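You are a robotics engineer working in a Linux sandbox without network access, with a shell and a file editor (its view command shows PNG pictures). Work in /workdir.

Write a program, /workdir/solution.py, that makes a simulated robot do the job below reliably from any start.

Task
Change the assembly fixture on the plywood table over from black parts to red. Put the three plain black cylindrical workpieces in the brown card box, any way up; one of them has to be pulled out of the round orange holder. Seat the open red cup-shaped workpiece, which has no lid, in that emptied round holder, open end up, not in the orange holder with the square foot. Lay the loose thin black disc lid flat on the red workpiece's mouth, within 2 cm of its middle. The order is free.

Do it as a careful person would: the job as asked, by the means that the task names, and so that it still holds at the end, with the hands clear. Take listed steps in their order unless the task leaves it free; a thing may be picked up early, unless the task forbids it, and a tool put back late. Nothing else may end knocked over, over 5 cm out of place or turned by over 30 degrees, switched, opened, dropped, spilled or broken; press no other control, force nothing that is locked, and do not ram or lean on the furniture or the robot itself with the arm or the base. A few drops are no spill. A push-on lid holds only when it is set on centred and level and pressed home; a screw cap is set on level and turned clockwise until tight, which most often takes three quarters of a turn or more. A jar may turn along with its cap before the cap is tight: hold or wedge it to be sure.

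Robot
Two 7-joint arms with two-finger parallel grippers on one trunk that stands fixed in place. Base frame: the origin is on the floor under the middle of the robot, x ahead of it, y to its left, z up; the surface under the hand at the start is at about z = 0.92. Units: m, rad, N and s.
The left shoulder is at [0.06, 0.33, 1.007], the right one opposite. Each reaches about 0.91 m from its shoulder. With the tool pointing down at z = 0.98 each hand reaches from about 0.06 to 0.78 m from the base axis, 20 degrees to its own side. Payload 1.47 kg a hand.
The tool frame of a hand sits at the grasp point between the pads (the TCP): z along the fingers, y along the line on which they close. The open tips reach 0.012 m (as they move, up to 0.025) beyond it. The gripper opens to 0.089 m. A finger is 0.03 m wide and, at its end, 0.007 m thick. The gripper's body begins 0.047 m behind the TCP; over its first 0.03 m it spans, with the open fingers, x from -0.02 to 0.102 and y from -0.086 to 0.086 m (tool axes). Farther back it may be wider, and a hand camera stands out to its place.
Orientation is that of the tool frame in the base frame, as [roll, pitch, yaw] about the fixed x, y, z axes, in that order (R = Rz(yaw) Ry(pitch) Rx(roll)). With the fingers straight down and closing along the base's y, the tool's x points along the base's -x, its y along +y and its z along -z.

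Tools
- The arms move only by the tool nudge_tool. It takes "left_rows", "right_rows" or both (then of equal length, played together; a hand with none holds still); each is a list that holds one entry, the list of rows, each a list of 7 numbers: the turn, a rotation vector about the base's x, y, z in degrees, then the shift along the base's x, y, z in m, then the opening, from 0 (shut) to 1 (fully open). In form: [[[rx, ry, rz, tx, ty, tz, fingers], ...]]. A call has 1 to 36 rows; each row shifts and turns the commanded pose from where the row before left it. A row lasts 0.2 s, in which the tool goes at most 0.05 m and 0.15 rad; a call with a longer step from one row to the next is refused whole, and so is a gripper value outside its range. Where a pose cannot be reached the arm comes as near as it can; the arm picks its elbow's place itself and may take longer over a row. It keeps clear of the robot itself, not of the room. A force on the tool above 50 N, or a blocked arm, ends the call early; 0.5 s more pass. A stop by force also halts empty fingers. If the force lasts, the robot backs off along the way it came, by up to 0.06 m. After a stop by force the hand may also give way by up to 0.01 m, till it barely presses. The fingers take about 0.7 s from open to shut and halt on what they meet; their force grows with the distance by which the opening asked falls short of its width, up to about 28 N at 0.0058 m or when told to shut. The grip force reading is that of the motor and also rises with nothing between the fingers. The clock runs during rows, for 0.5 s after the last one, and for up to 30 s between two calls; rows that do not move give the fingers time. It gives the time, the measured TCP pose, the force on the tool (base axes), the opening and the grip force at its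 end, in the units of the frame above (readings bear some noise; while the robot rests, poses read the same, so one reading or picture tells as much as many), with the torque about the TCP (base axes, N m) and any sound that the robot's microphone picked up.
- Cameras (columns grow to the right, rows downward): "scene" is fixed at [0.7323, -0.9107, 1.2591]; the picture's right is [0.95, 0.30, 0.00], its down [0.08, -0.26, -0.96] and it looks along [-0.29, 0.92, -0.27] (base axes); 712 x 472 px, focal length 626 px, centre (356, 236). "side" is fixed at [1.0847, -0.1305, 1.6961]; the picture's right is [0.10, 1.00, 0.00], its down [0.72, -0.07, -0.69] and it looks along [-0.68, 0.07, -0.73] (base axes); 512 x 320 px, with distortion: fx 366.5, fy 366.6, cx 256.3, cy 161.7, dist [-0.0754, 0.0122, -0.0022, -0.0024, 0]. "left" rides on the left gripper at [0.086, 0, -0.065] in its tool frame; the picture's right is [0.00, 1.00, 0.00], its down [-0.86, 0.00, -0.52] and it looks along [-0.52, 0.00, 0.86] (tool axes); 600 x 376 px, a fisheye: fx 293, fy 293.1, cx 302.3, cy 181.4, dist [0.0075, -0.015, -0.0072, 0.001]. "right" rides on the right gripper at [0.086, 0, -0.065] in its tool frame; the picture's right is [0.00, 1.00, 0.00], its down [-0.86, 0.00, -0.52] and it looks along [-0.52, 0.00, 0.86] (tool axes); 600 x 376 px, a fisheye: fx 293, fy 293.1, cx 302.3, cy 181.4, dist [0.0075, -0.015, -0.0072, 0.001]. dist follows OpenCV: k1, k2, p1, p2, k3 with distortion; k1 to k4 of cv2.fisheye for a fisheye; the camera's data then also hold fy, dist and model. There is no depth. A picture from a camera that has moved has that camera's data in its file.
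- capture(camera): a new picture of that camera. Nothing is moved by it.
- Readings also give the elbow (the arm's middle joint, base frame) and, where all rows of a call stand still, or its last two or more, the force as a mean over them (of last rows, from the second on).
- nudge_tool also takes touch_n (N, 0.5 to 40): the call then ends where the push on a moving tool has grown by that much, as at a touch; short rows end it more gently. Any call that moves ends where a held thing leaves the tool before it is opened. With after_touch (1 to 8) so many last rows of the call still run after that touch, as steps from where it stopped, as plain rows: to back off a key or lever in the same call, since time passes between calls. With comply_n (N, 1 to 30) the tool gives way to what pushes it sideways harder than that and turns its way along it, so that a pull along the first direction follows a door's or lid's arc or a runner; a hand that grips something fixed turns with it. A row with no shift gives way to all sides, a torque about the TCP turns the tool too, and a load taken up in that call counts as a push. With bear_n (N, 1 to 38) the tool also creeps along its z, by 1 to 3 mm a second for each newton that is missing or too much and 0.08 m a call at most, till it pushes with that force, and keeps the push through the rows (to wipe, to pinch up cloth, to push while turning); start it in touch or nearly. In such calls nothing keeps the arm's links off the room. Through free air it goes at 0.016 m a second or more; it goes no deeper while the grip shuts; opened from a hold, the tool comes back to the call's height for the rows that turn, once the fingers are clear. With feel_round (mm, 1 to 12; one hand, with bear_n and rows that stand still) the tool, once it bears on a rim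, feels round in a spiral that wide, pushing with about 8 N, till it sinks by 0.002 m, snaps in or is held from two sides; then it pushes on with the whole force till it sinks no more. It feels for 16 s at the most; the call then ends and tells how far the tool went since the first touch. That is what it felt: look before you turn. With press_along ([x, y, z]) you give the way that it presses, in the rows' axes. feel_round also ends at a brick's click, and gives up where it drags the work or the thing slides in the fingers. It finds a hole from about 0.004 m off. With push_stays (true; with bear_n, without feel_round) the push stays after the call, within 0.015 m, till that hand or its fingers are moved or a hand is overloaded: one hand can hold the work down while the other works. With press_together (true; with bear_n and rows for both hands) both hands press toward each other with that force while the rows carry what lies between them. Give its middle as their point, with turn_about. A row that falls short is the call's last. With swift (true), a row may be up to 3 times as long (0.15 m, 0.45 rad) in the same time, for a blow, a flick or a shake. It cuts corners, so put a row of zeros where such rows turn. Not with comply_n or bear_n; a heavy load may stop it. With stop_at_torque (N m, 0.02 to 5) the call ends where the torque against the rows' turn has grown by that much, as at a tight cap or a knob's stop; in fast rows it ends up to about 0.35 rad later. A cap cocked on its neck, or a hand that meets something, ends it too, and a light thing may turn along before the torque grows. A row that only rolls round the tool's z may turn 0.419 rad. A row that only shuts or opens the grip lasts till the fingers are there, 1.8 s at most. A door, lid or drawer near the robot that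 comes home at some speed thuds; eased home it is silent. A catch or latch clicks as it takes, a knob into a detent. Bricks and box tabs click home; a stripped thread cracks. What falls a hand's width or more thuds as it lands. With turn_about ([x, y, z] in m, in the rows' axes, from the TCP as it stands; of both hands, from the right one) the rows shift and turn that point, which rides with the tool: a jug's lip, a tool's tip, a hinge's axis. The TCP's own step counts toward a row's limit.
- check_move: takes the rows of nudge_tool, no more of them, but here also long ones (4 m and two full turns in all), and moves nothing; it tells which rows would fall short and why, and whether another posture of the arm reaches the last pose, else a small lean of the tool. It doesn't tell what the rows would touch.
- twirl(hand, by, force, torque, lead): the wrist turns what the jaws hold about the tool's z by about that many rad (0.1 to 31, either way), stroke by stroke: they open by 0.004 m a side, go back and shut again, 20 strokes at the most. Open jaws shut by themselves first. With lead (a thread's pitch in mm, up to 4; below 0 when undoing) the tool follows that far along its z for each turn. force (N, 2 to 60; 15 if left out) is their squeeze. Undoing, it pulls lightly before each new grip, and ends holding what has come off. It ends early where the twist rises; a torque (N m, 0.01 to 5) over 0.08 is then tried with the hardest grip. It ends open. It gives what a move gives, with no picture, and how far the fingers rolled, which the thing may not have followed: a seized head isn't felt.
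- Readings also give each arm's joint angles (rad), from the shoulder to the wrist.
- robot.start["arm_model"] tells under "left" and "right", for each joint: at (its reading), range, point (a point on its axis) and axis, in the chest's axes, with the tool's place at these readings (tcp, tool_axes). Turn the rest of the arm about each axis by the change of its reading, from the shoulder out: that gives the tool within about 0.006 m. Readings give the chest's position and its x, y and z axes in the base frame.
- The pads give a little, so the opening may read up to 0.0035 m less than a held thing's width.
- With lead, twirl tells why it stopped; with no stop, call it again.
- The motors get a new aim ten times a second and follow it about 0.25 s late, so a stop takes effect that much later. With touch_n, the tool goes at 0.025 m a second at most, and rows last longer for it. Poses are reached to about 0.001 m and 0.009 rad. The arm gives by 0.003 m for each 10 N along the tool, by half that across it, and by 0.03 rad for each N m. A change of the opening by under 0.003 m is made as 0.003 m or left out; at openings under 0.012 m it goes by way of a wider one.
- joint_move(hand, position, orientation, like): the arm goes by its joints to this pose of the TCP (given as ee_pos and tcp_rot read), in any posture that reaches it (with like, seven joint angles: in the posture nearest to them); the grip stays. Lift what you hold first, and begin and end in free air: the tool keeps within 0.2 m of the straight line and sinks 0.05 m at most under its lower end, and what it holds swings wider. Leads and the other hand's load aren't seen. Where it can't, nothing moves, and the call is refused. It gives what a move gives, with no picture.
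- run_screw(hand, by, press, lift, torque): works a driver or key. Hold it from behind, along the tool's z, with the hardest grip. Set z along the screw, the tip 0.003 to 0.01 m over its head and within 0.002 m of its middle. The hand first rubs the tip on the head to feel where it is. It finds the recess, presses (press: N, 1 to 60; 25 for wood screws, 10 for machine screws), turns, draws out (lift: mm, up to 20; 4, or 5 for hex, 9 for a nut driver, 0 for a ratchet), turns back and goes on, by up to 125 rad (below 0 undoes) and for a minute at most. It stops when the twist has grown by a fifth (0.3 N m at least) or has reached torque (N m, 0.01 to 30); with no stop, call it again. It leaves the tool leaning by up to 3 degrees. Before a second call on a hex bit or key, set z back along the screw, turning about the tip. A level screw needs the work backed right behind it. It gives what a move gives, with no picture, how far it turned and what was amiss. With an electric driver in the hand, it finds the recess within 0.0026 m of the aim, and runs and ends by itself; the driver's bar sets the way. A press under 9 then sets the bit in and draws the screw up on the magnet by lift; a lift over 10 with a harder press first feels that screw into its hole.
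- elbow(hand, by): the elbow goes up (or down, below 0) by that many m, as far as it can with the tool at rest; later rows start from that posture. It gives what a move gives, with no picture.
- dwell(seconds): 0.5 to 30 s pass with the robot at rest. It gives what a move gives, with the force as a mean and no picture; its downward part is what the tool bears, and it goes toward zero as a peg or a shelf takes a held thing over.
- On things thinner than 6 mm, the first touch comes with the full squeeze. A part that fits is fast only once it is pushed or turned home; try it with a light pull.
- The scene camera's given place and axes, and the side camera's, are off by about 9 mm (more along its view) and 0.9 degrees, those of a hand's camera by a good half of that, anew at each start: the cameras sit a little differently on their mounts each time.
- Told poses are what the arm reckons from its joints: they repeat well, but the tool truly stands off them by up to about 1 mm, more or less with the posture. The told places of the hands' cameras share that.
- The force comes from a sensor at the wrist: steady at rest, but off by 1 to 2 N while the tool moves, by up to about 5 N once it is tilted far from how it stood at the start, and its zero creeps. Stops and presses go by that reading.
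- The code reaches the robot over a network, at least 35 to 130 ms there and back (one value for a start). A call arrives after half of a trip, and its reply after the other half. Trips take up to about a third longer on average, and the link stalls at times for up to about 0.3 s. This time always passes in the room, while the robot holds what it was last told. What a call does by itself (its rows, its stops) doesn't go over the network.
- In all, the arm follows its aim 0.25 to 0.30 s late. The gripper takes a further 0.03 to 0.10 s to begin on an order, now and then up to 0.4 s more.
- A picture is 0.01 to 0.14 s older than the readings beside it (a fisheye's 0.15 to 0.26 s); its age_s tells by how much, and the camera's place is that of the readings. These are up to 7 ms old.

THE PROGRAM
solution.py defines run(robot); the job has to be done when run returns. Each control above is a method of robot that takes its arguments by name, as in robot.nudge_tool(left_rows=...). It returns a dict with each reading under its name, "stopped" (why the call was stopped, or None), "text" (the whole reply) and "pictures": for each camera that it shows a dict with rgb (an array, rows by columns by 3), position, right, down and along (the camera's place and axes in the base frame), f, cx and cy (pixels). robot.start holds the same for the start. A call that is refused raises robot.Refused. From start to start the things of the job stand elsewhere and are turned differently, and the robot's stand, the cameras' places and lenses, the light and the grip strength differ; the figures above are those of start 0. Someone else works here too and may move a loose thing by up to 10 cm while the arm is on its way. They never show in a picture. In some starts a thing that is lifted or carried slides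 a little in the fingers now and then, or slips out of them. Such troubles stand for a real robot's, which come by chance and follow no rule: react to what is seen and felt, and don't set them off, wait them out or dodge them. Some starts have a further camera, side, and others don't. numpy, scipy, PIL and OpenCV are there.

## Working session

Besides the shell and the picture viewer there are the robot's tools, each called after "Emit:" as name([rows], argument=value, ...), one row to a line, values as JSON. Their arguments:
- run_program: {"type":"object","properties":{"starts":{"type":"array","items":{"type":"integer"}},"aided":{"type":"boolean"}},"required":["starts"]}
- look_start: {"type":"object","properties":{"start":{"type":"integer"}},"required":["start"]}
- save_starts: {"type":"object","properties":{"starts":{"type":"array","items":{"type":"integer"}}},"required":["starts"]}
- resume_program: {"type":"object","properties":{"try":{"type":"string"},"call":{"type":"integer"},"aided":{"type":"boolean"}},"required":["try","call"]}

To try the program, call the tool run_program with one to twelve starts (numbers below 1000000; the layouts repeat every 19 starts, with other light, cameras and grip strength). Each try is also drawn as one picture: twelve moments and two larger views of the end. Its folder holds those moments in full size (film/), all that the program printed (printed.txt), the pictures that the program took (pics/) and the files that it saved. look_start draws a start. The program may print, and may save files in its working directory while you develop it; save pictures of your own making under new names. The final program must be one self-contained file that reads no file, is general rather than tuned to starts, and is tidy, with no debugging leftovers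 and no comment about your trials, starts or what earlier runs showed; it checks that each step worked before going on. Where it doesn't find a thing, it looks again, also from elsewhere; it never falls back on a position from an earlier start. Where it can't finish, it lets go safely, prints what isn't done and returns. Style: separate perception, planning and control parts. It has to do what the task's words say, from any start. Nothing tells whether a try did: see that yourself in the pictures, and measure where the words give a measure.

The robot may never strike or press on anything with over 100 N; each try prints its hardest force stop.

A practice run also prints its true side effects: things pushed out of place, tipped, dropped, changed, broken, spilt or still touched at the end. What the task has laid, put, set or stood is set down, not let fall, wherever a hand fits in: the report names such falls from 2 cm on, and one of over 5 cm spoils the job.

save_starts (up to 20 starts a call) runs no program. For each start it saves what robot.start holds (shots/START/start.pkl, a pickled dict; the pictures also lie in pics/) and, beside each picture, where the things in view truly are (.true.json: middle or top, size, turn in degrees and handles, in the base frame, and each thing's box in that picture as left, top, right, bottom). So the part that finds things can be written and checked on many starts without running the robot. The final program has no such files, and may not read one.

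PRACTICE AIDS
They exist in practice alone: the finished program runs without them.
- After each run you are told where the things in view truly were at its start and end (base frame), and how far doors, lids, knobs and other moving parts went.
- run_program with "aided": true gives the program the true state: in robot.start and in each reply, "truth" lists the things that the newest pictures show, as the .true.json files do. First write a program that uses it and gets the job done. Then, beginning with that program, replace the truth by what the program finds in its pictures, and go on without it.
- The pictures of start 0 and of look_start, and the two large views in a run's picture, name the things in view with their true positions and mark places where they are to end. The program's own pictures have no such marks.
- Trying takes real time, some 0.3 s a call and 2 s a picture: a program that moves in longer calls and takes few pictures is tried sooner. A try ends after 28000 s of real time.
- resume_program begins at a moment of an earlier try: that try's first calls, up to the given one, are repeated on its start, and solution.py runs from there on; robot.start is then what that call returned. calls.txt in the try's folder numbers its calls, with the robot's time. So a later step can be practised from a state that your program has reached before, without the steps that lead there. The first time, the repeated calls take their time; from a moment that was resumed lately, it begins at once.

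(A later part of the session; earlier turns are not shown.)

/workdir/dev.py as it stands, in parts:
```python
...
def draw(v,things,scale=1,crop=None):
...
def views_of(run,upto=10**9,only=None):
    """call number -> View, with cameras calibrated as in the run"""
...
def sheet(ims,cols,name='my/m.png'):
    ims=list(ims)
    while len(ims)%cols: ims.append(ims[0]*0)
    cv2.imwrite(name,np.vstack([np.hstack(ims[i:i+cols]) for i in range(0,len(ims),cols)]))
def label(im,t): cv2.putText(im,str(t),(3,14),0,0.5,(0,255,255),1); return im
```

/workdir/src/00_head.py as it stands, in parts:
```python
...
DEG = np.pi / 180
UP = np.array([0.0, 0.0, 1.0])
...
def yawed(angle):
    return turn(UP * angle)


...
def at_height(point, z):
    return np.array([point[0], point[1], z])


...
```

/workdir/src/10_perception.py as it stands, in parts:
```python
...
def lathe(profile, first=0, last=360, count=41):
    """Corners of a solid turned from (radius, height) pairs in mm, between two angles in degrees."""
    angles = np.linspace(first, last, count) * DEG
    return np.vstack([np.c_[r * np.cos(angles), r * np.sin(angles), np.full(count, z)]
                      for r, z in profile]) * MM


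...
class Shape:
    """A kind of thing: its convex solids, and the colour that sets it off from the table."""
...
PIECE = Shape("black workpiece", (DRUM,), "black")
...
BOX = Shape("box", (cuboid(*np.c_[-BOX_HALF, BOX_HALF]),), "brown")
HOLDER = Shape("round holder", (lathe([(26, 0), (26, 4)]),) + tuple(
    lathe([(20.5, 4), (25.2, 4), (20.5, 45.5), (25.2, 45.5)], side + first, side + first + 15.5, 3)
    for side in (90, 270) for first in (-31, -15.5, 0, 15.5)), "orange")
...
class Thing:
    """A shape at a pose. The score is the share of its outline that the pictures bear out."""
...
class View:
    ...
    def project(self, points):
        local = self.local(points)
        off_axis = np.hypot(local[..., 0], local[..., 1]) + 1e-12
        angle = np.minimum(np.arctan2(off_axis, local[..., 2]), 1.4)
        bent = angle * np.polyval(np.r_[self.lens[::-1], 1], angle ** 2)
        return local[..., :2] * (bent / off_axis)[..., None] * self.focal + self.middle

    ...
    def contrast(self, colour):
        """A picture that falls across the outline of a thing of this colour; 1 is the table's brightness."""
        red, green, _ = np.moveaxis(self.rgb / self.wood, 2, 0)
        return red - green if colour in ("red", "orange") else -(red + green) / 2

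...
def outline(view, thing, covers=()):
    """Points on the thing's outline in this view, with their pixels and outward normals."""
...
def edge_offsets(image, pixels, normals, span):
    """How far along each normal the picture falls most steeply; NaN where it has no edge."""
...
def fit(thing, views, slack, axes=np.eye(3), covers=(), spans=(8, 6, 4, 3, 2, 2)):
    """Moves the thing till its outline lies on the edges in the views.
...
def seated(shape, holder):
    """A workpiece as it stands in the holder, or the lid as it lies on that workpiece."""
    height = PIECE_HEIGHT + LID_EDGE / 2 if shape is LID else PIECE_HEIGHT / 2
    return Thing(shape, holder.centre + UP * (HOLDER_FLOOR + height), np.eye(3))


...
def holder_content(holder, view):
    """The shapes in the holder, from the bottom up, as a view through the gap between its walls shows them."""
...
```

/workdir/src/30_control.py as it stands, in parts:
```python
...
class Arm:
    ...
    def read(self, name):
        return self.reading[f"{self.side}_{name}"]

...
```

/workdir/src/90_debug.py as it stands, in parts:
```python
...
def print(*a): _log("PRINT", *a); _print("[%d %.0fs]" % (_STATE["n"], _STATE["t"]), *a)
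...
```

```bash
cd /workdir && cut -c1-230 runs/008_start0/log.txt
```

```text
 31  45.5 find_holder round[ 696.2 -218.1  926.6] tilt0.0@0 yaw-2.5 s0.88
 31  45.5 find_box box[ 595.6 -363.4  950. ] tilt0.0@0 yaw21.1 s0.95
 31  45.5 find_parts [red w[696.7 181.2 932.4] tilt0.0@0 yaw0.0 s0.99, lid[ 581.8 -196.3  954.3] tilt17.3@139 yaw1.2 s0.95, black[424.4 143.9 932.6] tilt0.0@0 yaw0.0 s0.96, black[449.7 108.6 932.7] tilt0.0@0 yaw0.0 s0.81]
 33  60.6 fit_box box[ 595.9 -363.5  950. ] tilt0.0@0 yaw21.0 s0.93
 33  60.6 box_content []
 37  68.0 holder_content [black]
 37  68.0 fit_holder round[ 696.7 -218.6  928.2] tilt0.0@0 yaw-4.7 s0.62
 39  73.7 r feel [-0.1 -0.1 -0.9] -> False F [-0.3  0.1  0.4] T [-30. -50.  10.] gap 54.0 P[ 696.6 -218.7 1015.1] 
 40  73.7 refit black[ 695.7 -216.4  946.6] tilt0.0@0 yaw0.0 s0.97
 41  76.7 r feel [-0.4 -0.4  0.1] -> False F [0.  0.1 0.5] T [-30. -10.   0.] gap 54.0 P[ 696.3 -219.   970.1] 
 41  76.7 r settle [-0.4 -0.4  0.1] -> None F [0.  0.1 0.5] T [-30. -10.   0.] gap 54.0 P[ 696.3 -219.   970.1] 
 43  78.6 r grip  -> None F [-0.2  0.1  1. ] T [-20.   0.   0.] gap 39.5 P[ 696.1 -218.9  970.6] black[ 0.4  0.  23.9] tilt179.9@90 yaw85.1 s0.00
 44  81.0 choose_box_slot [[  6. -20. -27.], 0.000]
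 44  81.0 carry_height 1.030
 47  83.9 fit_box box[ 595.4 -362.5  950. ] tilt0.0@0 yaw21.1 s0.76
 48  85.0 r settle [0.3 0.2 0.2] -> None F [-0.2  0.1 -0.3] T [-20. -20.  10.] gap 39.5 P[ 608.6 -379.1 1030.1] black[ 0.4  0.  23.9] tilt179.9@90 yaw85.1 s0.00
 49  88.1 r feel [ 0.3  0.1 -0.1] -> False F [-0.3  0.4  0.2] T [-70. -50.  10.] gap 39.5 P[ 608.6 -379.2  968.4] black[ 0.4  0.  23.9] tilt179.9@90 yaw85.1 s0.00
 50  89.9 STOP stopped in row 6 (right hand): the force on the tool changed by as much as was asked; the commanded pose now lies on the row's line, as far along as t
 50  89.9 r feel [ 0.3  0.1 15.1] -> True F [-0.2  0.3  0.7] T [-60. -70.  10.] gap 39.5 P[ 608.6 -379.2  962.6] black[ 0.4  0.  23.9] tilt179.9@90 yaw85.1 s0.00
 55  98.2 fit_box box[ 596.1 -363.4  950. ] tilt0.0@0 yaw21.2 s0.97
 55  98.2 box_content [black[ 609.5 -378.2  935.5] tilt0.0@0 yaw0.0 s0.00]
 55  98.2 choose_box_slot [[  4.  24. -27.], 0.000]
 55  98.2 choose_grip Grip(right use yaw-68 lean0 cost0.0)
 59 104.9 refit black[423.5 145.1 932.4] tilt0.0@0 yaw0.0 s0.88
 59 104.9 with_mouth black[423.5 145.1 932.4] tilt0.0@0 yaw0.0 s0.88
 59 104.9 choose_grip Grip(right use yaw-67 lean0 cost0.0)
 61 109.9 r feel [-0.9 -0.4 -0.5] -> False F [-0.5 -0.3 -0.3] T [ 30. -80.  10.] gap 53.6 P[422.6 144.7 979.2] 
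 62 109.9 refit black[423.4 144.5 932.2] tilt0.0@0 yaw0.0 s0.86
 63 111.7 r feel [0.2 0.1 0.3] -> False F [-0.3 -0.1  0.1] T [  0. -50.  10.] gap 53.6 P[423.7 145.2 956. ] 
 63 111.7 r settle [0.2 0.1 0.3] -> None F [-0.3 -0.1  0.1] T [  0. -50.  10.] gap 53.6 P[423.7 145.2 956. ] 
 65 114.0 r grip  -> None F [-0.2  0.   0.1] T [-10. -40.  10.] gap 39.5 P[423.7 145.2 956.4] black[ 0.1  0.  24. ] tilt179.8@158 yaw-67.4 s0.88
 67 115.8 fit black[423.4 143.8 957.5] tilt0.7@-67 yaw0.0 s0.92
 67 115.8 choose_box_slot [[  4.  24. -27.], 0.000]
 67 115.8 carry_height 1.040
 70 120.6 fit_box box[ 595.2 -363.7  950. ] tilt0.0@0 yaw20.9 s0.99
 71 121.6 r settle [-0.3  0.1  0.1] -> None F [-0.3  0.1  0.1] T [-20. -60.  10.] gap 39.5 P[ 590.1 -339.8 1039.9] black[ 0.1  0.  24. ] tilt179.8@158 yaw-67.4 s0.88
 72 125.2 r feel [ 0.1 -0.2 -1.1] -> False F [-0.4  0.3  0.3] T [-40. -70.  10.] gap 39.5 P[ 590.5 -340.1  967.5] black[ 0.1  0.  24. ] tilt179.8@158 yaw-67.4 s0.88
 73 127.1 STOP stopped in row 7 (right hand): the force on the tool changed by as much as was asked; the commanded pose now lies on the row's line, as far along as t
 73 127.1 r feel [ 0.4 -0.1 12.8] -> True F [0.2 0.1 0.6] T [-20. -20.   0.] gap 39.5 P[ 590.8 -340.   960.4] black[ 0.1  0.  24. ] tilt179.8@158 yaw-67.4 s0.88
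 78 134.2 fit_box box[ 596.2 -363.   950. ] tilt0.0@0 yaw21.1 s0.96
 78 134.2 box_content [black[ 609.7 -380.4  935.5] tilt0.0@0 yaw0.0 s0.00, black[ 591.7 -339.3  935.5] tilt0.0@0 yaw0.0 s0.00]
 78 134.2 choose_box_slot [[-34.  -0. -27.], 1.571]
 78 134.2 choose_grip Grip(right use yaw18 lean0 cost0.0)
 82 141.0 refit black[449.2 109.2 932.3] tilt0.0@0 yaw0.0 s0.94
 82 141.0 with_mouth black[449.2 109.2 932.3] tilt0.0@0 yaw0.0 s0.94
 82 141.0 choose_grip Grip(right use yaw18 lean0 cost0.0)
 84 146.0 r feel [ 0.1 -0.  -0. ] -> False F [-0.5  0.2  0.3] T [-40. -80.  10.] gap 54.0 P[449.3 109.2 979.6] 
 85 146.0 refit black[449.7 108.7 932.7] tilt0.0@0 yaw0.0 s0.89
 86 147.9 r feel [ 0.1  0.2 -0.4] -> False F [-0.5  0.3  0.2] T [-50. -90.  10.] gap 54.0 P[449.3 109.4 955.2] 
 86 147.9 r settle [ 0.1  0.2 -0.4] -> None F [-0.5  0.3  0.2] T [-50. -90.  10.] gap 54.0 P[449.3 109.4 955.2] 
 88 149.8 r grip  -> None F [-0.7  0.4  0.6] T [-50. -90.  10.] gap 39.1 P[449.4 109.4 955.7] black[-0.2  0.  23.4] tilt179.9@-90 yaw18.3 s0.94
 90 151.6 fit black[450.2 109.6 957.7] tilt0.7@18 yaw-0.0 s0.98
 90 151.6 choose_box_slot [[-34.  -0. -27.], 1.571]
 90 151.6 carry_height 1.040
 93 156.4 fit_box box[ 591.8 -364.8  950. ] tilt0.0@0 yaw20.9 s0.92
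 94 157.5 r settle [ 0.5 -0.   0. ] -> None F [-0.2  0.2  0.2] T [-30. -50.   0.] gap 38.8 P[ 560.8 -376.9 1039.9] black[-0.2  0.  23.4] tilt179.9@-90 yaw18.3 s0.94
 95 161.0 r feel [ 0.4 -0.2  0.3] -> False F [0.  0.4 0.2] T [-70.   0.   0.] gap 38.8 P[ 560.7 -377.1  968.3] black[-0.2  0.  23.4] tilt179.9@-90 yaw18.3 s0.94
 96 163.7 STOP stopped in row 10 (right hand): the force on the tool changed by as much as was asked; the commanded pose now lies on the row's line, as far along as 
 96 163.7 r feel [ 0.9 -0.   6.6] -> True F [-0.1  0.5  0.9] T [-90. -20. -10.] gap 38.8 P[ 561.2 -376.9  953.6] black[-0.2  0.  23.4] tilt179.9@-90 yaw18.3 s0.94
101 170.0 fit_box box[ 595.4 -364.7  950. ] tilt0.0@0 yaw21.7 s0.96
101 170.0 box_content [black[ 608.8 -382.1  935.5] tilt0.0@0 yaw0.0 s0.00, black[ 590.8 -341.   935.5] tilt0.0@0 yaw0.0 s0.00, black[ 560.  -379.5  935.5] tilt0.0@0 yaw0.0 s0.00]
101 170.0 choose_grip Grip(left shift yaw-13 lean0 cost0.0)
106 180.2 refit red w[696.7 181.1 931.7] tilt0.0@0 yaw0.0 s0.98
106 180.2 with_mouth red w[696.7 181.1 931.7] tilt0.0@0 yaw0.0 s0.98
106 180.2 choose_grip Grip(left shift yaw-13 lean0 cost0.0)
108 185.4 l feel [-0.2  0.5 -1.2] -> False F [-0.1  0.2  0.3] T [-30. -20.  10.] gap 54.0 P[696.5 181.6 977.8] 
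109 185.4 refit red w[696.4 180.8 932.1] tilt0.0@0 yaw0.0 s0.99
110 187.2 l feel [-0.5  0.  -0.6] -> False F [0. 0. 0.] T [ 0.  0. 10.] gap 54.0 P[696.2 181.1 954.4] 
111 188.2 l settle [-0.4  0.1 -0.5] -> None F [ 0.   0.1 -0.2] T [-20.  10.  10.] gap 54.0 P[696.3 181.2 954.5] 
113 190.5 l grip  -> None F [-0.1  0.3  0.4] T [-40. -20.   0.] gap 39.1 P[696.3 181.2 954.6] red w[ 0.4  0.  22.9] tilt180.0@90 yaw-13.3 s0.98
115 192.2 fit red w[696.7 179.7 956.9] tilt1.1@-13 yaw0.0 s0.98
115 192.2 choose_rest P[555.6  58.1 955.4]
115 192.2 carry_height 1.030
118 198.9 l feel [ 0.5  0.2 -0.1] -> False F [-0.1  0.2 -0.2] T [-10. -10.  10.] gap 39.1 P[556.1  58.3 964.3] red w[ 0.4  0.  22.9] tilt180.0@90 yaw-13.3 s0.98
119 201.0 STOP stopped in row 8 (left hand): the force on the tool changed by as much as was asked; the commanded pose now lies on the row's line, as far along as th
119 201.0 l feel [ 1.   0.2 11.3] -> True F [-0.2  0.3  0.6] T [-30. -50.  10.] gap 39.1 P[556.6  58.3 954.7] red w[ 0.4  0.  22.9] tilt180.0@90 yaw-13.3 s0.98
121 203.4 choose_grip Grip(right use yaw83 lean0 cost0.0)
127 214.9 refit red w[555.9  57.9 932.5] tilt0.0@0 yaw0.0 s0.96
127 214.9 with_mouth red w[555.9  57.9 932.5] tilt0.0@0 yaw0.0 s0.96
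127 214.9 choose_grip Grip(right use yaw83 lean0 cost0.0)
129 219.9 r feel [-0.1 -0.9 -0.6] -> False F [-0.1  0.4  0. ] T [-50. -30.   0.] gap 53.6 P[555.8  57.  979.3] 
130 219.9 refit red w[556.   57.6 932.7] tilt0.0@0 yaw0.0 s1.00
131 221.8 r feel [ 0.5 -0.2 -0.6] -> False F [0.  0.3 0.6] T [-60. -20.   0.] gap 53.6 P[556.4  57.7 955.3] 
131 221.8 r settle [ 0.5 -0.2 -0.6] -> None F [0.  0.3 0.6] T [-60. -20.   0.] gap 53.6 P[556.4  57.7 955.3] 
133 223.7 r grip  -> None F [-0.3  0.   0.2] T [-20. -50.   0.] gap 38.0 P[556.5  57.9 956.1] red w[-0.1  0.  23.6] tilt179.9@-12 yaw83.0 s0.96
135 225.5 fit red w[556.4  58.4 958. ] tilt1.3@83 yaw-0.0 s1.00
135 225.5 carry_height 1.030
138 229.5 fit red w[ 693.2 -263.5 1007.6] tilt1.7@89 yaw2.2 s1.00
138 229.5 fit_holder round[ 695.6 -218.2  928.2] tilt0.0@0 yaw-3.1 s0.99
138 229.5 carry_height 1.030
140 232.2 r feel [-0.1  0.2 -0.1] -> False F [-0.2  0.2  0.3] T [-60. -60. -10.] gap 38.0 P[ 695.2 -224.7 1019.6] red w[ 0.9 -0.  21.6] tilt178.6@-1 yaw83.0 s1.00
140 232.2 r settle [-0.1  0.2 -0.1] -> None F [-0.2  0.2  0.3] T [-60. -60. -10.] gap 38.0 P[ 695.2 -224.7 1019.6] red w[ 0.9 -0.  21.6] tilt178.6@-1 yaw83.0 s1.00
141 234.4 r feel [-0.2  0.2 -0. ] -> False F [-0.2  0.3 -0.1] T [-50. -50. -10.] gap 38.0 P[ 695.1 -223.7 1007.7] red w[ 0.9 -0.  21.6] tilt178.6@-1 yaw83.0 s1.00
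142 235.7 r feel [-0.4  0.  -0.3] -> False F [-0.6  0.   0.2] T [ -20. -100.  -30.] gap 38.0 P[ 694.6 -229.4 1007.4] red w[ 0.9 -0.  21.6] tilt178.6@-1 yaw83.0 s1.00
143 237.1 r feel [-0.  -0.7  0.8] -> False F [-0.7  0.5  0.2] T [ -80. -120.  -20.] gap 38.0 P[ 695.2 -226.1 1007. ] red w[ 0.9 -0.  21.6] tilt178.6@-1 yaw83.0 s1.00
144 238.3 r feel [-0.3 -0.2 -0.3] -> False F [-0.2  0.2  0.2] T [-40. -50. -10.] gap 38.0 P[ 695.  -223.6 1004. ] red w[ 0.9 -0.  21.6] tilt178.6@-1 yaw83.0 s1.00
145 239.6 r feel [-0.5  0.3  0.3] -> False F [-0.3  0.   0.2] T [-20. -60. -10.] gap 38.0 P[ 695.1 -219.3 1000.5] red w[ 0.9 -0.  21.6] tilt178.6@-1 yaw83.0 s1.00
146 241.2 r feel [-0.2  0.4 -0.4] -> False F [-0.3  0.   0.2] T [ 10. -70.   0.] gap 38.0 P[ 695.4 -219.2  976.8] red w[ 0.9 -0.  21.6] tilt178.6@-1 yaw83.0 s1.00
147 243.3 STOP stopped in row 8 (right hand): the force on the tool changed by as much as was asked; the commanded pose now lies on the row's line, as far along as t
147 243.3 r feel [-0.1  0.6 12.1] -> True F [-0.2  0.5  0.8] T [-80. -20.   0.] gap 38.0 P[ 695.5 -219.   968.3] red w[ 0.9 -0.  21.6] tilt178.6@-1 yaw83.0 s1.00
154 251.2 holder_content [red w]
154 251.2 fit_holder round[ 695.4 -218.4  927.7] tilt0.0@0 yaw-3.3 s0.66
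154 251.2 choose_grip Grip(right use yaw319 lean0 cost1.9)
158 256.7 refit lid[ 581.7 -196.5  954.6] tilt16.9@137 yaw1.0 s0.95
158 256.7 with_mouth lid[ 581.7 -196.5  954.6] tilt16.9@137 yaw1.0 s0.95
158 256.7 choose_grip Grip(right use yaw317 lean0 cost1.9)
160 261.4 r feel [-0.5 -0.  -0.3] -> False F [-0.5  0.4  0.6] T [-50. -60.  20.] gap 54.0 P[ 571.7 -187.6  997.3] 
161 261.4 refit lid[ 582.1 -197.5  954.8] tilt16.9@137 yaw1.0 s0.96
162 263.2 r feel [-0.1 -0.3  0.3] -> False F [-0.3  0.1  0.3] T [-20. -40.  10.] gap 54.0 P[ 577.2 -192.6  974.9] 
162 263.2 r settle [-0.1 -0.3  0.3] -> None F [-0.3  0.1  0.3] T [-20. -40.  10.] gap 54.0 P[ 577.2 -192.6  974.9] 
164 265.7 r grip  -> None F [-0.3  0.1  0.3] T [-10. -40.  10.] gap 39.9 P[ 577.2 -192.6  974.7] lid[-0.1  0.  21. ] tilt179.9@115 yaw-43.0 s0.95
166 267.4 fit lid[ 581.7 -197.2  980.4] tilt17.6@137 yaw1.3 s1.00
166 267.4 carry_height 1.030
169 273.4 fit lid[ 692.9 -264.1 1011.3] tilt1.4@-85 yaw129.5 s0.93
169 273.4 fit_holder round[ 695.  -218.7  927.7] tilt0.0@0 yaw-2.9 s0.98
169 273.4 carry_height 1.030
171 276.3 r feel [ 0.1  0.  -0.2] -> False F [-0.3  0.4  0.3] T [-80. -50. -10.] gap 39.9 P[ 695.2 -220.4 1005.9] lid[ 0.1 -0.2 19. ] tilt178.9@174 yaw-43.0 s0.93
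171 276.3 r settle [ 0.1  0.  -0.2] -> None F [-0.3  0.4  0.3] T [-80. -50. -10.] gap 39.9 P[ 695.2 -220.4 1005.9] lid[ 0.1 -0.2 19. ] tilt178.9@174 yaw-43.0 s0.93
172 278.5 r feel [ 0.   0.2 -0.4] -> False F [-0.4  0.1  0.4] T [-40. -80. -10.] gap 39.9 P[ 695.1 -219.6  993.7] lid[ 0.1 -0.2 19. ] tilt178.9@174 yaw-43.0 s0.93
173 279.9 r feel [-0.  -0.2 -0.6] -> False F [0.  0.3 0. ] T [-60. -20.  10.] gap 39.9 P[ 694.8 -225.5  993.5] lid[ 0.1 -0.2 19. ] tilt178.9@174 yaw-43.0 s0.93
174 281.4 r feel [-0.1  0.3 -0.1] -> False F [-0.1  0.1  0.1] T [-20. -30.   0.] gap 39.9 P[ 694.8 -222.4  992.1] lid[ 0.1 -0.2 19. ] tilt178.9@174 yaw-43.0 s0.93
175 282.7 STOP stopped in row 2 (right hand): the force on the tool changed by as much as was asked; the commanded pose now lies on the row's line, as far along as t
175 282.7 r feel [0.  0.3 2.6] -> True F [-0.1  0.2  0. ] T [-40. -30. -10.] gap 39.9 P[ 695.  -221.2  992.6] lid[ 0.1 -0.2 19. ] tilt178.9@174 yaw-43.0 s0.93
176 284.2 carry_height 1.030
179 286.4 fit lid[ 692.5 -264.6 1010.9] tilt1.9@-97 yaw130.0 s0.93
179 286.4 fit_holder round[ 695.4 -220.2  927.7] tilt0.0@0 yaw-3.1 s0.97
179 286.4 carry_height 1.030
181 289.2 r feel [-0.2 -0.2 -0.2] -> False F [-0.5  0.2  0.3] T [-50. -90. -20.] gap 39.5 P[ 695.4 -220.1 1005.9] lid[ 0.1 -0.2 19. ] tilt178.9@174 yaw-43.0 s0.93
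181 289.2 r settle [-0.2 -0.2 -0.2] -> None F [-0.5  0.2  0.3] T [-50. -90. -20.] gap 39.5 P[ 695.4 -220.1 1005.9] lid[ 0.1 -0.2 19. ] tilt178.9@174 yaw-43.0 s0.93
182 291.4 r feel [-0.1  0.2  0.2] -> False F [0.  0.4 0.1] T [-70. -10. -10.] gap 39.5 P[ 695.5 -219.1  994.3] lid[ 0.1 -0.2 19. ] tilt178.9@174 yaw-43.0 s0.93
183 293.1 r feel [ 0.3 -0.6 -0.2] -> False F [-0.2  0.5  0.6] T [-100.  -40.  -10.] gap 39.5 P[ 695.4 -228.4  993.9] lid[ 0.1 -0.2 19. ] tilt178.9@174 yaw-43.0 s0.93
184 294.5 r feel [-0.5  0.7  0.1] -> False F [ 0.2  0.2 -0.1] T [-40.  30.   0.] gap 39.5 P[ 694.8 -224.5  992.3] lid[ 0.1 -0.2 19. ] tilt178.9@174 yaw-43.0 s0.93
185 295.5 r feel [-0.3 -0.7 -0.2] -> False F [0.  0.7 0.4] T [-110.  -10.    0.] gap 39.5 P[ 695.  -224.8  989.8] lid[ 0.1 -0.2 19. ] tilt178.9@174 yaw-43.0 s0.93
186 297.1 r feel [-0.3  0.6 -0.3] -> False F [0.  0.1 0.1] T [-20. -20.   0.] gap 39.5 P[ 695.3 -219.3  985.5] lid[ 0.1 -0.2 19. ] tilt178.9@174 yaw-43.0 s0.93
187 297.8 r feel [-0.2  0.5 -0.2] -> False F [ 0.   0.  -0.1] T [  0. -20. -10.] gap 39.5 P[ 695.4 -219.4  987.7] lid[ 0.1 -0.2 19. ] tilt178.9@174 yaw-43.0 s0.93
188 299.7 STOP stopped in row 7 (right hand): the force on the tool changed by as much as was asked; the commanded pose now lies on the row's line, as far along as t
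188 299.7 r feel [ 0.1  0.5 14.2] -> True F [-0.2 -0.1  0.6] T [-10. -20.   0.] gap 39.5 P[ 695.7 -219.4  981.1] lid[ 0.1 -0.2 19. ] tilt178.9@174 yaw-43.0 s0.93
195 307.6 holder_content [red w, lid]
195 307.6 fit_holder round[ 694.9 -219.8  927.2] tilt0.0@0 yaw-4.3 s0.62
195 307.6 refit lid[ 695.1 -220.2  960.3] tilt1.4@89 yaw0.1 s0.88
197 309.7 fit_box box[ 595.8 -364.3  950. ] tilt0.0@0 yaw21.5 s0.94
197 309.7 box_content [black[ 609.2 -381.8  935.5] tilt0.0@0 yaw0.0 s0.00, black[ 591.2 -340.6  935.5] tilt0.0@0 yaw0.0 s0.00, black[ 560.4 -379.2  935.5] tilt0.0@0 yaw0.0 s0.00]
198 313.8 PRINT Done.
```

```bash
cd /workdir && awk '$1>=150 && $1<=285' runs/008_start2/log.txt | cut -c1-230
```

```text
150 256.4 refit red w[634.9 242.4 930.9] tilt0.0@0 yaw0.0 s0.93
150 256.4 with_mouth red w[634.9 242.4 930.9] tilt0.0@0 yaw0.0 s0.93
150 256.4 choose_grip Grip(left shift yaw-9 lean0 cost0.0)
152 261.6 l feel [ 0.5  0.7 -0.2] -> False F [0.6 0.1 0. ] T [-20.  90.  10.] gap 54.0 P[635.4 243.1 978.1] 
153 261.6 refit red w[634.8 242.7 931.8] tilt0.0@0 yaw0.0 s0.99
154 263.5 l feel [ 0.1  0.4 -0.2] -> False F [ 0.3 -0.2  0.1] T [30. 60.  0.] gap 54.0 P[635.  242.8 954.1] 
154 263.5 l settle [ 0.1  0.4 -0.2] -> None F [ 0.3 -0.2  0.1] T [30. 60.  0.] gap 54.0 P[635.  242.8 954.1] 
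156 265.4 l grip  -> None F [0.4 0.2 0.4] T [-20.  60.   0.] gap 38.8 P[635.  242.8 954.5] red w[-0.   0.  23.6] tilt179.9@-141 yaw-8.3 s0.93
158 267.2 fit red w[636.3 243.9 956.3] tilt1.4@-8 yaw0.0 s0.99
158 267.2 choose_rest P[586.1  -6.  956.1]
158 267.2 carry_height 1.030
161 274.2 l feel [ 0.1 -0.3 -0.4] -> False F [ 0.   0.1 -0.1] T [-20.  10.  10.] gap 38.8 P[586.2  -6.3 964.7] red w[-0.   0.  23.6] tilt179.9@-141 yaw-8.3 s0.93
162 275.9 STOP stopped in row 5 (left hand): the force on the tool changed by as much as was asked; the commanded pose now lies on the row's line, as far along as th
162 275.9 l feel [ 0.8 -0.2 16.5] -> True F [ 0.4 -0.2  0.1] T [ 40.  70. -10.] gap 38.8 P[586.9  -6.2 960.6] red w[-0.   0.  23.6] tilt179.9@-141 yaw-8.3 s0.93
164 278.5 choose_grip Grip(right use yaw84 lean0 cost0.0)
170 290.1 refit red w[587.5  -6.4 938.3] tilt0.0@0 yaw0.0 s0.97
170 290.1 with_mouth red w[587.5  -6.4 938.3] tilt0.0@0 yaw0.0 s0.97
170 290.1 choose_grip Grip(right use yaw84 lean0 cost0.0)
172 294.8 r feel [ 0.1  0.1 -0.3] -> False F [ 0.3 -0.3 -0.4] T [40. 50.  0.] gap 54.0 P[587.6  -6.3 985.3] 
173 294.8 refit red w[587.8  -6.6 938.6] tilt0.0@0 yaw0.0 s0.97
174 296.7 r feel [ 0.1 -0.4 -0.5] -> False F [-0.1 -0.4 -0.2] T [ 70. -10.   0.] gap 54.0 P[587.6  -6.8 961.1] 
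174 296.7 r settle [ 0.1 -0.4 -0.5] -> None F [-0.1 -0.4 -0.2] T [ 70. -10.   0.] gap 54.0 P[587.6  -6.8 961.1] 
176 298.6 r grip  -> None F [-0.1 -0.4 -0.3] T [70.  0.  0.] gap 39.2 P[587.4  -6.3 961.2] red w[-0.1  0.  22.9] tilt179.9@-90 yaw84.1 s0.97
178 300.4 fit red w[587.9  -6.4 962.8] tilt1.6@88 yaw0.0 s1.00
178 300.4 carry_height 1.030
181 303.7 fit red w[ 694.6 -214.2 1007.3] tilt1.1@87 yaw2.9 s1.00
181 303.7 fit_holder round[ 695.8 -167.3  928.2] tilt0.0@0 yaw-2.7 s0.99
181 303.7 carry_height 1.030
183 305.9 r feel [0.1 0.4 0.3] -> False F [ 0.3 -0.1 -0.5] T [20. 40. 10.] gap 39.2 P[ 695.6 -172.5 1021.7] red w[-0.1  0.  22.9] tilt179.9@-90 yaw84.1 s0.97
183 305.9 r settle [0.1 0.4 0.3] -> None F [ 0.3 -0.1 -0.5] T [20. 40. 10.] gap 39.2 P[ 695.6 -172.5 1021.7] red w[-0.1  0.  22.9] tilt179.9@-90 yaw84.1 s0.97
184 308.3 r feel [ 0.5 -0.3  0.5] -> False F [ 0.2  0.2 -0.3] T [-20.  30.  20.] gap 39.2 P[ 696.1 -172.2 1009.9] red w[-0.1  0.  22.9] tilt179.9@-90 yaw84.1 s0.97
185 309.7 r feel [0.3 0.4 0.8] -> False F [-0.3 -0.2 -0.4] T [ 40. -40.   0.] gap 39.2 P[ 695.6 -177.  1010.2] red w[-0.1  0.  22.9] tilt179.9@-90 yaw84.1 s0.97
186 311.1 r feel [ 0.2 -0.2  0.3] -> False F [ 0.3 -0.1 -0.4] T [30. 50. 10.] gap 39.2 P[ 695.7 -173.4 1008.1] red w[-0.1  0.  22.9] tilt179.9@-90 yaw84.1 s0.97
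187 312.3 r feel [-0.1  0.   0.2] -> False F [ 0.2 -0.2 -0.6] T [30. 30.  0.] gap 39.2 P[ 695.5 -171.1 1006. ] red w[-0.1  0.  22.9] tilt179.9@-90 yaw84.1 s0.97
188 314.3 STOP stopped in row 4 (right hand): the force on the tool changed by as much as was asked; the commanded pose now lies on the row's line, as far along as t
188 314.3 r feel [-0.1  0.5  1.9] -> True F [ 0.1 -0.3  0.4] T [30. 30.  0.] gap 39.2 P[ 695.7 -166.7 1003.5] red w[-0.1  0.  22.9] tilt179.9@-90 yaw84.1 s0.97
189 316.1 carry_height 1.030
192 318.4 fit red w[ 694.3 -213.9 1007.5] tilt0.7@102 yaw3.2 s1.00
192 318.4 fit_holder round[ 696.9 -167.6  928.2] tilt0.0@0 yaw-2.4 s0.97
192 318.4 carry_height 1.030
194 320.7 r feel [-0.4 -0.5  0.2] -> False F [ 0.2  0.  -0.4] T [20. 30. 10.] gap 39.2 P[ 696.3 -171.7 1021.6] red w[-0.1  0.  22.9] tilt179.9@-90 yaw84.1 s0.97
194 320.7 r settle [-0.4 -0.5  0.2] -> None F [ 0.2  0.  -0.4] T [20. 30. 10.] gap 39.2 P[ 696.3 -171.7 1021.6] red w[-0.1  0.  22.9] tilt179.9@-90 yaw84.1 s0.97
195 323.1 r feel [-0.4 -0.3 -0.1] -> False F [ 0.3  0.1 -0.8] T [10. 50. 20.] gap 39.2 P[ 696.3 -170.5 1009.3] red w[-0.1  0.  22.9] tilt179.9@-90 yaw84.1 s0.97
196 324.9 r feel [ 0.  -0.7  0.2] -> False F [ 0.2  0.2 -0.6] T [ 0. 30. 10.] gap 39.2 P[ 696.4 -179.4 1009.6] red w[-0.1  0.  22.9] tilt179.9@-90 yaw84.1 s0.97
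197 326.3 r feel [-0.3 -0.2 -0. ] -> False F [ 0.   0.  -0.5] T [ 20. -10.   0.] gap 39.2 P[ 696.3 -174.7 1007.8] red w[-0.1  0.  22.9] tilt179.9@-90 yaw84.1 s0.97
198 327.3 r feel [ 0.5 -0.  -0.1] -> False F [ 0.   0.  -0.5] T [10. 10. 10.] gap 39.2 P[ 697.2 -172.4 1005.7] red w[-0.1  0.  22.9] tilt179.9@-90 yaw84.1 s0.97
199 328.9 r feel [0.1 0.1 1.6] -> False F [-0.1 -0.3  1.1] T [50. 20. 10.] gap 39.2 P[ 697.  -167.4 1003.2] red w[-0.1  0.  22.9] tilt179.9@-90 yaw84.1 s0.97
200 330.1 STOP stopped in row 3 (right hand): the force on the tool changed by as much as was asked; the commanded pose now lies on the row's line, as far along as t
200 330.1 r feel [ 0.   0.1 15.2] -> True F [-0.2 -0.1 -0.4] T [ 10. -20.   0.] gap 39.2 P[ 696.9 -167.4  993.9] red w[-0.1  0.  22.9] tilt179.9@-90 yaw84.1 s0.97
200 330.1 PRINT Setback: the red workpiece met something on its way down.
200 330.1 choose_rest P[616.  -33.9 955.5]
200 330.1 carry_height 1.030
203 336.5 r feel [-0.  -0.4  0.3] -> False F [0.  0.1 0.1] T [-10.  40.   0.] gap 38.8 P[616.  -34.3 964.8] red w[-0.1  0.  22.9] tilt179.9@-90 yaw84.1 s0.97
204 337.6 STOP stopped in row 3 (right hand): the force on the tool changed by as much as was asked; the commanded pose now lies on the row's line, as far along as t
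204 337.6 r feel [-0.  -0.3 20.9] -> True F [ 0.  -0.1 -0.5] T [20.  0.  0.] gap 38.8 P[616.  -34.2 964.4] red w[-0.1  0.  22.9] tilt179.9@-90 yaw84.1 s0.97
237 385.1 find_holder round[ 697.1 -166.2  927.5] tilt0.0@0 yaw-2.3 s0.94
237 385.1 find_box box[ 595.6 -312.1  950. ] tilt0.0@0 yaw21.1 s0.90
237 385.1 find_parts [lid[ 581.5 -145.7  954.7] tilt19.0@140 yaw1.4 s0.91, red w[615.5 -30.9 938.4] tilt0.0@0 yaw0.0 s0.89]
239 400.2 fit_box box[ 595.9 -312.1  950. ] tilt0.0@0 yaw21.0 s0.90
239 400.2 box_content [black[ 611.9 -329.5  935.5] tilt0.0@0 yaw0.0 s0.00, black[ 593.9 -288.3  935.5] tilt0.0@0 yaw0.0 s0.00, black[ 563.  -324.3  935.5] tilt0.0@0 yaw0.0 s0.00]
243 408.1 holder_content []
243 408.1 fit_holder round[ 697.3 -166.2  927.1] tilt0.0@0 yaw-2.3 s0.78
243 408.1 choose_grip Grip(right use yaw88 lean0 cost0.0)
247 413.1 refit red w[616.4 -31.1 939.3] tilt0.0@0 yaw0.0 s0.97
247 413.1 with_mouth red w[616.4 -31.1 939.3] tilt0.0@0 yaw0.0 s0.97
247 413.1 choose_grip Grip(right use yaw88 lean0 cost0.0)
249 417.8 r feel [-0.9  0.7 -0.6] -> False F [ 0.2  0.2 -0.4] T [-20.  40.   0.] gap 53.6 P[615.5 -30.4 986. ] 
250 417.8 refit red w[616.5 -31.2 939. ] tilt0.0@0 yaw0.0 s0.98
251 419.7 r feel [-0.2  0.5 -1.1] -> False F [ 0.2 -0.3 -0.5] T [40. 30. 10.] gap 53.6 P[616.2 -30.6 961.5] 
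252 420.7 r settle [-0.1  0.5  0.2] -> None F [ 0.3  0.1 -0.3] T [-10.  50.  10.] gap 53.6 P[616.3 -30.6 962.8] 
254 423.2 r grip  -> None F [ 0.3 -0.3 -0.2] T [40. 40. 10.] gap 38.4 P[616.8 -30.9 962.8] red w[-0.2  0.  23.5] tilt179.7@-90 yaw88.1 s0.97
256 424.9 fit red w[617. -30. 963.] tilt1.5@88 yaw0.0 s1.00
256 424.9 carry_height 1.030
259 428.8 fit red w[ 696.2 -211.6 1005.9] tilt1.3@113 yaw-0.4 s1.00
259 428.8 fit_holder round[ 697.4 -165.7  927.1] tilt0.0@0 yaw-2.6 s0.94
259 428.8 carry_height 1.030
261 431.3 r feel [ 0.2  0.2 -0. ] -> False F [ 0.1 -0.1 -0.6] T [40. 30. 10.] gap 37.6 P[ 697.4 -171.1 1020.9] red w[-0.2  0.  23.5] tilt179.7@-90 yaw88.1 s0.97
261 431.3 r settle [ 0.2  0.2 -0. ] -> None F [ 0.1 -0.1 -0.6] T [40. 30. 10.] gap 37.6 P[ 697.4 -171.1 1020.9] red w[-0.2  0.  23.5] tilt179.7@-90 yaw88.1 s0.97
262 433.7 r feel [0.2 0.2 0.6] -> False F [ 0.3  0.  -0.7] T [30. 50. 20.] gap 37.6 P[ 697.4 -170.1 1009.5] red w[-0.2  0.  23.5] tilt179.7@-90 yaw88.1 s0.97
263 435.1 r feel [0.4 0.3 0.6] -> False F [ 0.2  0.2 -0.4] T [-10.  50.  10.] gap 37.6 P[ 697.4 -175.5 1009.5] red w[-0.2  0.  23.5] tilt179.7@-90 yaw88.1 s0.97
264 436.5 r feel [ 0.  -0.5 -0.7] -> False F [-0.1  0.  -0.8] T [20. 10. 10.] gap 37.6 P[ 697.2 -172.  1006.6] red w[-0.2  0.  23.5] tilt179.7@-90 yaw88.1 s0.97
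265 437.4 r feel [-0.4  0.2 -0.4] -> False F [ 0.1 -0.1 -0.6] T [20. 20. 10.] gap 37.6 P[ 696.9 -169.2 1004.9] red w[-0.2  0.  23.5] tilt179.7@-90 yaw88.1 s0.97
266 438.8 r feel [-0.1 -0.2  0.6] -> False F [ 0.3  0.  -0.4] T [-10.  50.   0.] gap 37.6 P[ 697.3 -165.7 1001.7] red w[-0.2  0.  23.5] tilt179.7@-90 yaw88.1 s0.97
267 440.4 r feel [0.8 0.2 0.5] -> False F [ 0.1  0.2 -0.7] T [-20.  20.   0.] gap 37.6 P[ 698.2 -165.3  978.7] red w[-0.2  0.  23.5] tilt179.7@-90 yaw88.1 s0.97
268 442.6 STOP stopped in row 8 (right hand): the force on the tool changed by as much as was asked; the commanded pose now lies on the row's line, as far along as t
268 442.6 r feel [-0.1  0.1 12. ] -> True F [0.2 0.1 0.4] T [ 0. 70.  0.] gap 37.6 P[ 697.3 -165.4  969.2] red w[-0.2  0.  23.5] tilt179.7@-90 yaw88.1 s0.97
275 450.6 holder_content [red w]
275 450.6 fit_holder round[ 698.1 -165.5  927.3] tilt0.0@0 yaw-2.8 s0.80
275 450.6 choose_grip Grip(right use yaw320 lean0 cost2.5)
279 456.4 refit lid[ 581.6 -145.7  954.8] tilt18.3@139 yaw1.3 s0.93
279 456.4 with_mouth lid[ 581.6 -145.7  954.8] tilt18.3@139 yaw1.3 s0.93
279 456.4 choose_grip Grip(right use yaw319 lean0 cost2.5)
281 461.0 r feel [-0.1  0.5  0.2] -> False F [ 0.2  0.1 -0.4] T [-10.  30. -10.] gap 53.6 P[ 570.9 -135.8  997.6] 
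282 461.0 refit lid[ 581.4 -146.   954.8] tilt18.3@139 yaw1.3 s0.98
283 463.3 r feel [-0.3 -0.2 -1. ] -> False F [-0.2  0.2 -0.3] T [-30. -20.   0.] gap 53.6 P[ 576.4 -141.5  973.6] 
284 464.3 r settle [-0.2  0.   0.7] -> None F [-0.1  0.2 -0.6] T [-30. -20.   0.] gap 53.6 P[ 576.5 -141.3  975.3] 
```

```bash
cd /workdir && cat > t12.py <<'E'
from dev import *
run='runs/008_start0'
V=views_of(run,only={33,35,37,47,70,93,138,169})
H=Thing(HOLDER,np.array([0.695,-0.218,0.926]),yawed(-2.5*DEG))
B=Thing(BOX,np.array([0.595,-0.3625,0.95]),yawed(21*DEG))
ims=[]
for n in (35,37,138): 
    v=V[n]; c=v.project(H.centre[None]+UP*0.02)[0].astype(int); x=np.clip(c[0]-100,0,400); y=np.clip(c[1]-62,0,250)
    ims.append(label(draw(v,[H],3,(x,y,x+200,y+125))[:375],n))
for n in (47,70,93): ims.append(label(draw(V[n],[B])[:375],n))
sheet(ims,2)
E
python3 t12.py
```

```text
(no output)
```

View /workdir/my/m.png

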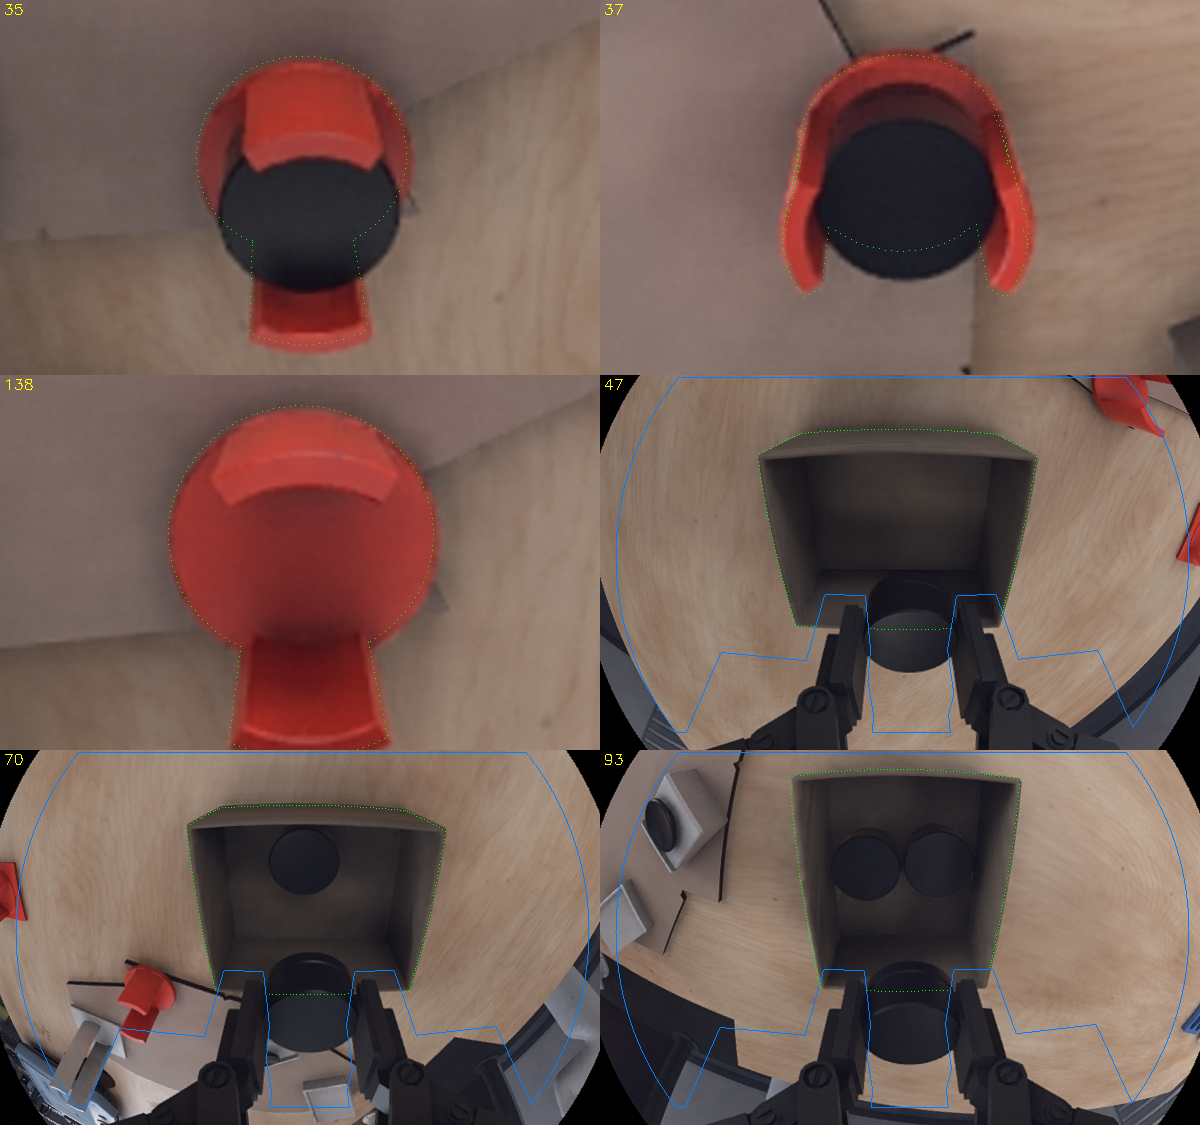

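```bash
cd /workdir && cat > t13.py <<'E'
from dev import *
import re,sys
for run in sorted(glob.glob('runs/008*')):
    log=open(run+'/log.txt').read().splitlines()
    calls=[int(l.split()[0]) for l in log if 'holder_content' in l]
    first=[l for l in log if 'find_holder' in l][0]
    xyz=np.array(list(map(float,re.findall(r'-?\d+\.\d*',first.split('round[')[1].split(']')[0]))))/1000
    print(run,first[10:])
    for n in calls:
        V=views_of(run,only={n-2,n}); vs=[V[n-2],V[n]]
        H=Thing(HOLDER,xyz.copy(),yawed(-2.5*DEG)); c=holder_content(H,vs[1]); cov=[seated(PIECE,H)] if c else []
        out=[]
        for sub in (vs,vs[:1],vs[1:]):
            h=fit(H,sub,(0.01,0.01,0.004,0,0,0.4),covers=cov); 
            off=[]
            for v in sub:
                p,px,nr=outline(v,h,cov); off.append(edge_offsets(v.contrast('orange'),px,nr,2))
            off=np.concatenate(off)
            out.append('%s %.2f med%.2f nan%.2f'%(h.centre*1000,h.score,np.nanmedian(off),np.isnan(off).mean()))
        print(n,len(c),' | '.join(out))
    print(V[n].camera.offset[:3]*1000,V[n].camera.offset[3:]/DEG)
E
python3 t13.py
```

```text
runs/008_start0 find_holder round[ 696.2 -218.1  926.6] tilt0.0@0 yaw-2.5 s0.88
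37 1 [ 696.69 -218.58  928.1 ] 0.60 med0.57 nan0.03 | [ 695.8  -217.59  929.97] 0.93 med0.11 nan0.05 | [ 698.17 -218.38  929.97] 0.77 med0.15 nan0.00
154 1 [ 695.35 -218.43  927.66] 0.65 med0.39 nan0.04 | [ 695.08 -217.7   928.91] 0.97 med0.09 nan0.02 | [ 697.04 -218.91  930.49] 0.76 med0.14 nan0.00
195 2 [ 694.88 -219.84  927.22] 0.61 med0.33 nan0.16 | [ 694.55 -219.6   927.76] 0.88 med0.05 nan0.11 | [ 697.12 -220.48  930.4 ] 0.73 med0.11 nan0.02
[-4.17 -6.17 -5.18] [-0.8   0.46 -0.13]
runs/008_start2 find_holder round[ 696.2 -167.4  926.2] tilt0.0@0 yaw-2.6 s0.91
37 1 [ 695.98 -166.93  927.23] 0.73 med0.30 nan0.03 | [ 696.23 -166.2   928.34] 0.93 med0.05 nan0.04 | [ 696.93 -167.46  929.92] 0.85 med0.05 nan0.01
122 0 [ 696.37 -167.88  928.16] 0.86 med0.17 nan0.01 | [ 696.37 -167.66  928.33] 0.97 med0.06 nan0.01 | [ 696.87 -168.04  929.31] 0.93 med0.06 nan0.00
243 0 [ 697.25 -166.24  927.06] 0.78 med0.38 nan0.03 | [ 697.31 -165.32  928.33] 0.98 med0.05 nan0.01 | [ 698.4  -166.75  929.68] 0.89 med0.09 nan0.01
275 1 [ 698.1  -165.47  927.32] 0.80 med0.26 nan0.02 | [ 697.99 -165.12  927.87] 0.95 med0.06 nan0.02 | [ 698.86 -165.81  929.38] 0.91 med0.04 nan0.01
307 2 [ 698.82 -164.15  928.27] 0.71 med0.16 nan0.07 | [ 698.36 -164.54  927.69] 0.91 med0.02 nan0.08 | [ 700.01 -163.89  929.95] 0.82 med0.04 nan0.03
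[0.08 1.14 2.33] [-0.22  0.65 -0.1 ]
runs/008_start4 find_holder round[ 694.4 -217.3  927.1] tilt0.0@0 yaw-2.4 s0.91
37 1 [ 694.38 -217.14  927.52] 0.77 med0.42 nan0.03 | [ 694.12 -217.06  927.57] 0.94 med0.04 nan0.02 | [ 695.62 -217.15  930.23] 0.90 med0.06 nan0.00
131 0 [ 694.73 -216.59  928.27] 0.93 med0.22 nan0.00 | [ 694.63 -216.1   929.14] 1.00 med0.07 nan0.00 | [ 695.15 -216.68  928.97] 0.91 med0.04 nan0.01
207 1 [ 694.08 -216.37  927.55] 0.80 med0.29 nan0.01 | [ 693.97 -216.04  928.07] 0.99 med0.03 nan0.00 | [ 695.02 -216.7   929.56] 0.91 med0.09 nan0.00
240 2 [ 693.05 -216.61  927.36] 0.73 med0.25 nan0.08 | [ 693.05 -216.27  927.85] 0.93 med0.02 nan0.07 | [ 693.81 -217.01  929.48] 0.88 med0.04 nan0.01
[ 2.82 -0.14  1.08] [0.33 0.3  0.13]
```

```bash
cd /workdir && cat > t14.py <<'E'
from dev import *
import re,sys,pickle
from scipy.optimize import minimize
def shape(p):
    rf,ro,ri,top,half,fh=p
    return Shape('h',(lathe([(rf,0),(rf,fh)]),)+tuple(lathe([(ri,4),(ro,4),(ri,top),(ro,top)],side+first,side+first+half/2,3) for side in (90,270) for first in np.arange(-2,2)*half/2),'orange')
sets=[]
for run in sorted(glob.glob('runs/008*')):
    log=open(run+'/log.txt').read().splitlines()
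    for i,l in enumerate(log):
        if 'holder_content' not in l: continue
        n=int(l.split()[0]); xyz=np.array(list(map(float,re.findall(r'-?\d+\.\d*',log[i+1].split('round[')[1].split(']')[0]))))/1000
        V=views_of(run,only={n-2,n}); vs=[V[n-2],V[n]]
        if 'lid' in l: continue
        sets.append((vs,at_height(xyz,0.926),'[]' not in l))
def resid(p):
    S=shape(p); out=[]
    for vs,xyz,f in sets:
        H=Thing(S,xyz,yawed(-2.5*DEG)); cov=[seated(PIECE,H)] if f else []
        h=fit(H,vs,(0.01,0.01,0,0,0,0.4),covers=cov,spans=(5,3,3))
        for v in vs:
            pt,px,nr=outline(v,h,cov); o=edge_offsets(v.contrast('orange'),px,nr,3); out.append(o[np.isfinite(o)])
    o=np.concatenate(out); return np.mean(np.log1p((o/0.7)**2))
p0=np.array([26,25.2,20.5,45.5,31,4.]); print(resid(p0))
p=p0.copy()
for it in range(2):
    for k,st in enumerate([0.3,0.3,0.3,0.7,1.0,1.0]):
        e=np.eye(6)[k]*st; a,b,c=resid(p-e),resid(p),resid(p+e)
        p=p+e*np.clip((a-c)/(2*max(a-2*b+c,1e-6)),-2,2)
    print(p,resid(p))
S=shape(p)
for vs,xyz,f in sets:
    H=Thing(S,xyz,yawed(-2.5*DEG)); cov=[seated(PIECE,H)] if f else []
    print([ '%s %.2f'%(h.centre*1000,h.score) for h in [fit(H,sub,(0.01,0.01,0.004,0,0,0.4),covers=cov) for sub in (vs,vs[:1],vs[1:])]])
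E
python3 t14.py
```

```text
0.7941924010100756
[26.6  25.8  21.1  45.78 31.17  4.23] 0.44944042521957067
[26.1  25.86 20.86 45.76 31.04  6.23] 0.3055556374438358
['[ 696.26 -218.5   926.99] 0.87', '[ 695.85 -218.34  927.77] 0.94', '[ 696.58 -218.39  926.51] 0.91']
['[ 695.1  -218.84  926.09] 0.90', '[ 695.08 -218.47  926.59] 0.96', '[ 695.45 -218.89  926.99] 0.90']
['[ 695.84 -167.28  925.62] 0.86', '[ 696.21 -166.81  926.12] 0.94', '[ 695.59 -167.41  926.43] 0.93']
['[ 696.26 -168.08  926.23] 0.96', '[ 696.36 -168.35  925.81] 0.98', '[ 695.8  -168.05  925.44] 0.96']
['[ 697.14 -166.56  925.04] 0.94', '[ 697.28 -165.96  925.86] 0.99', '[ 697.24 -166.69  925.64] 0.94']
['[ 697.85 -165.7   925.8 ] 0.96', '[ 697.96 -165.77  925.55] 0.98', '[ 697.7  -165.72  925.87] 0.95']
['[ 694.18 -217.11  926.4 ] 0.93', '[ 694.08 -217.77  925.29] 0.93', '[ 694.39 -217.07  926.86] 0.94']
['[ 694.5  -216.66  926.63] 0.97', '[ 694.57 -216.84  926.53] 0.99', '[ 693.84 -216.53  924.9 ] 0.95']
['[ 693.85 -216.59  926.1 ] 0.94', '[ 693.93 -216.71  925.79] 0.96', '[ 693.69 -216.6   926.07] 0.95']
```

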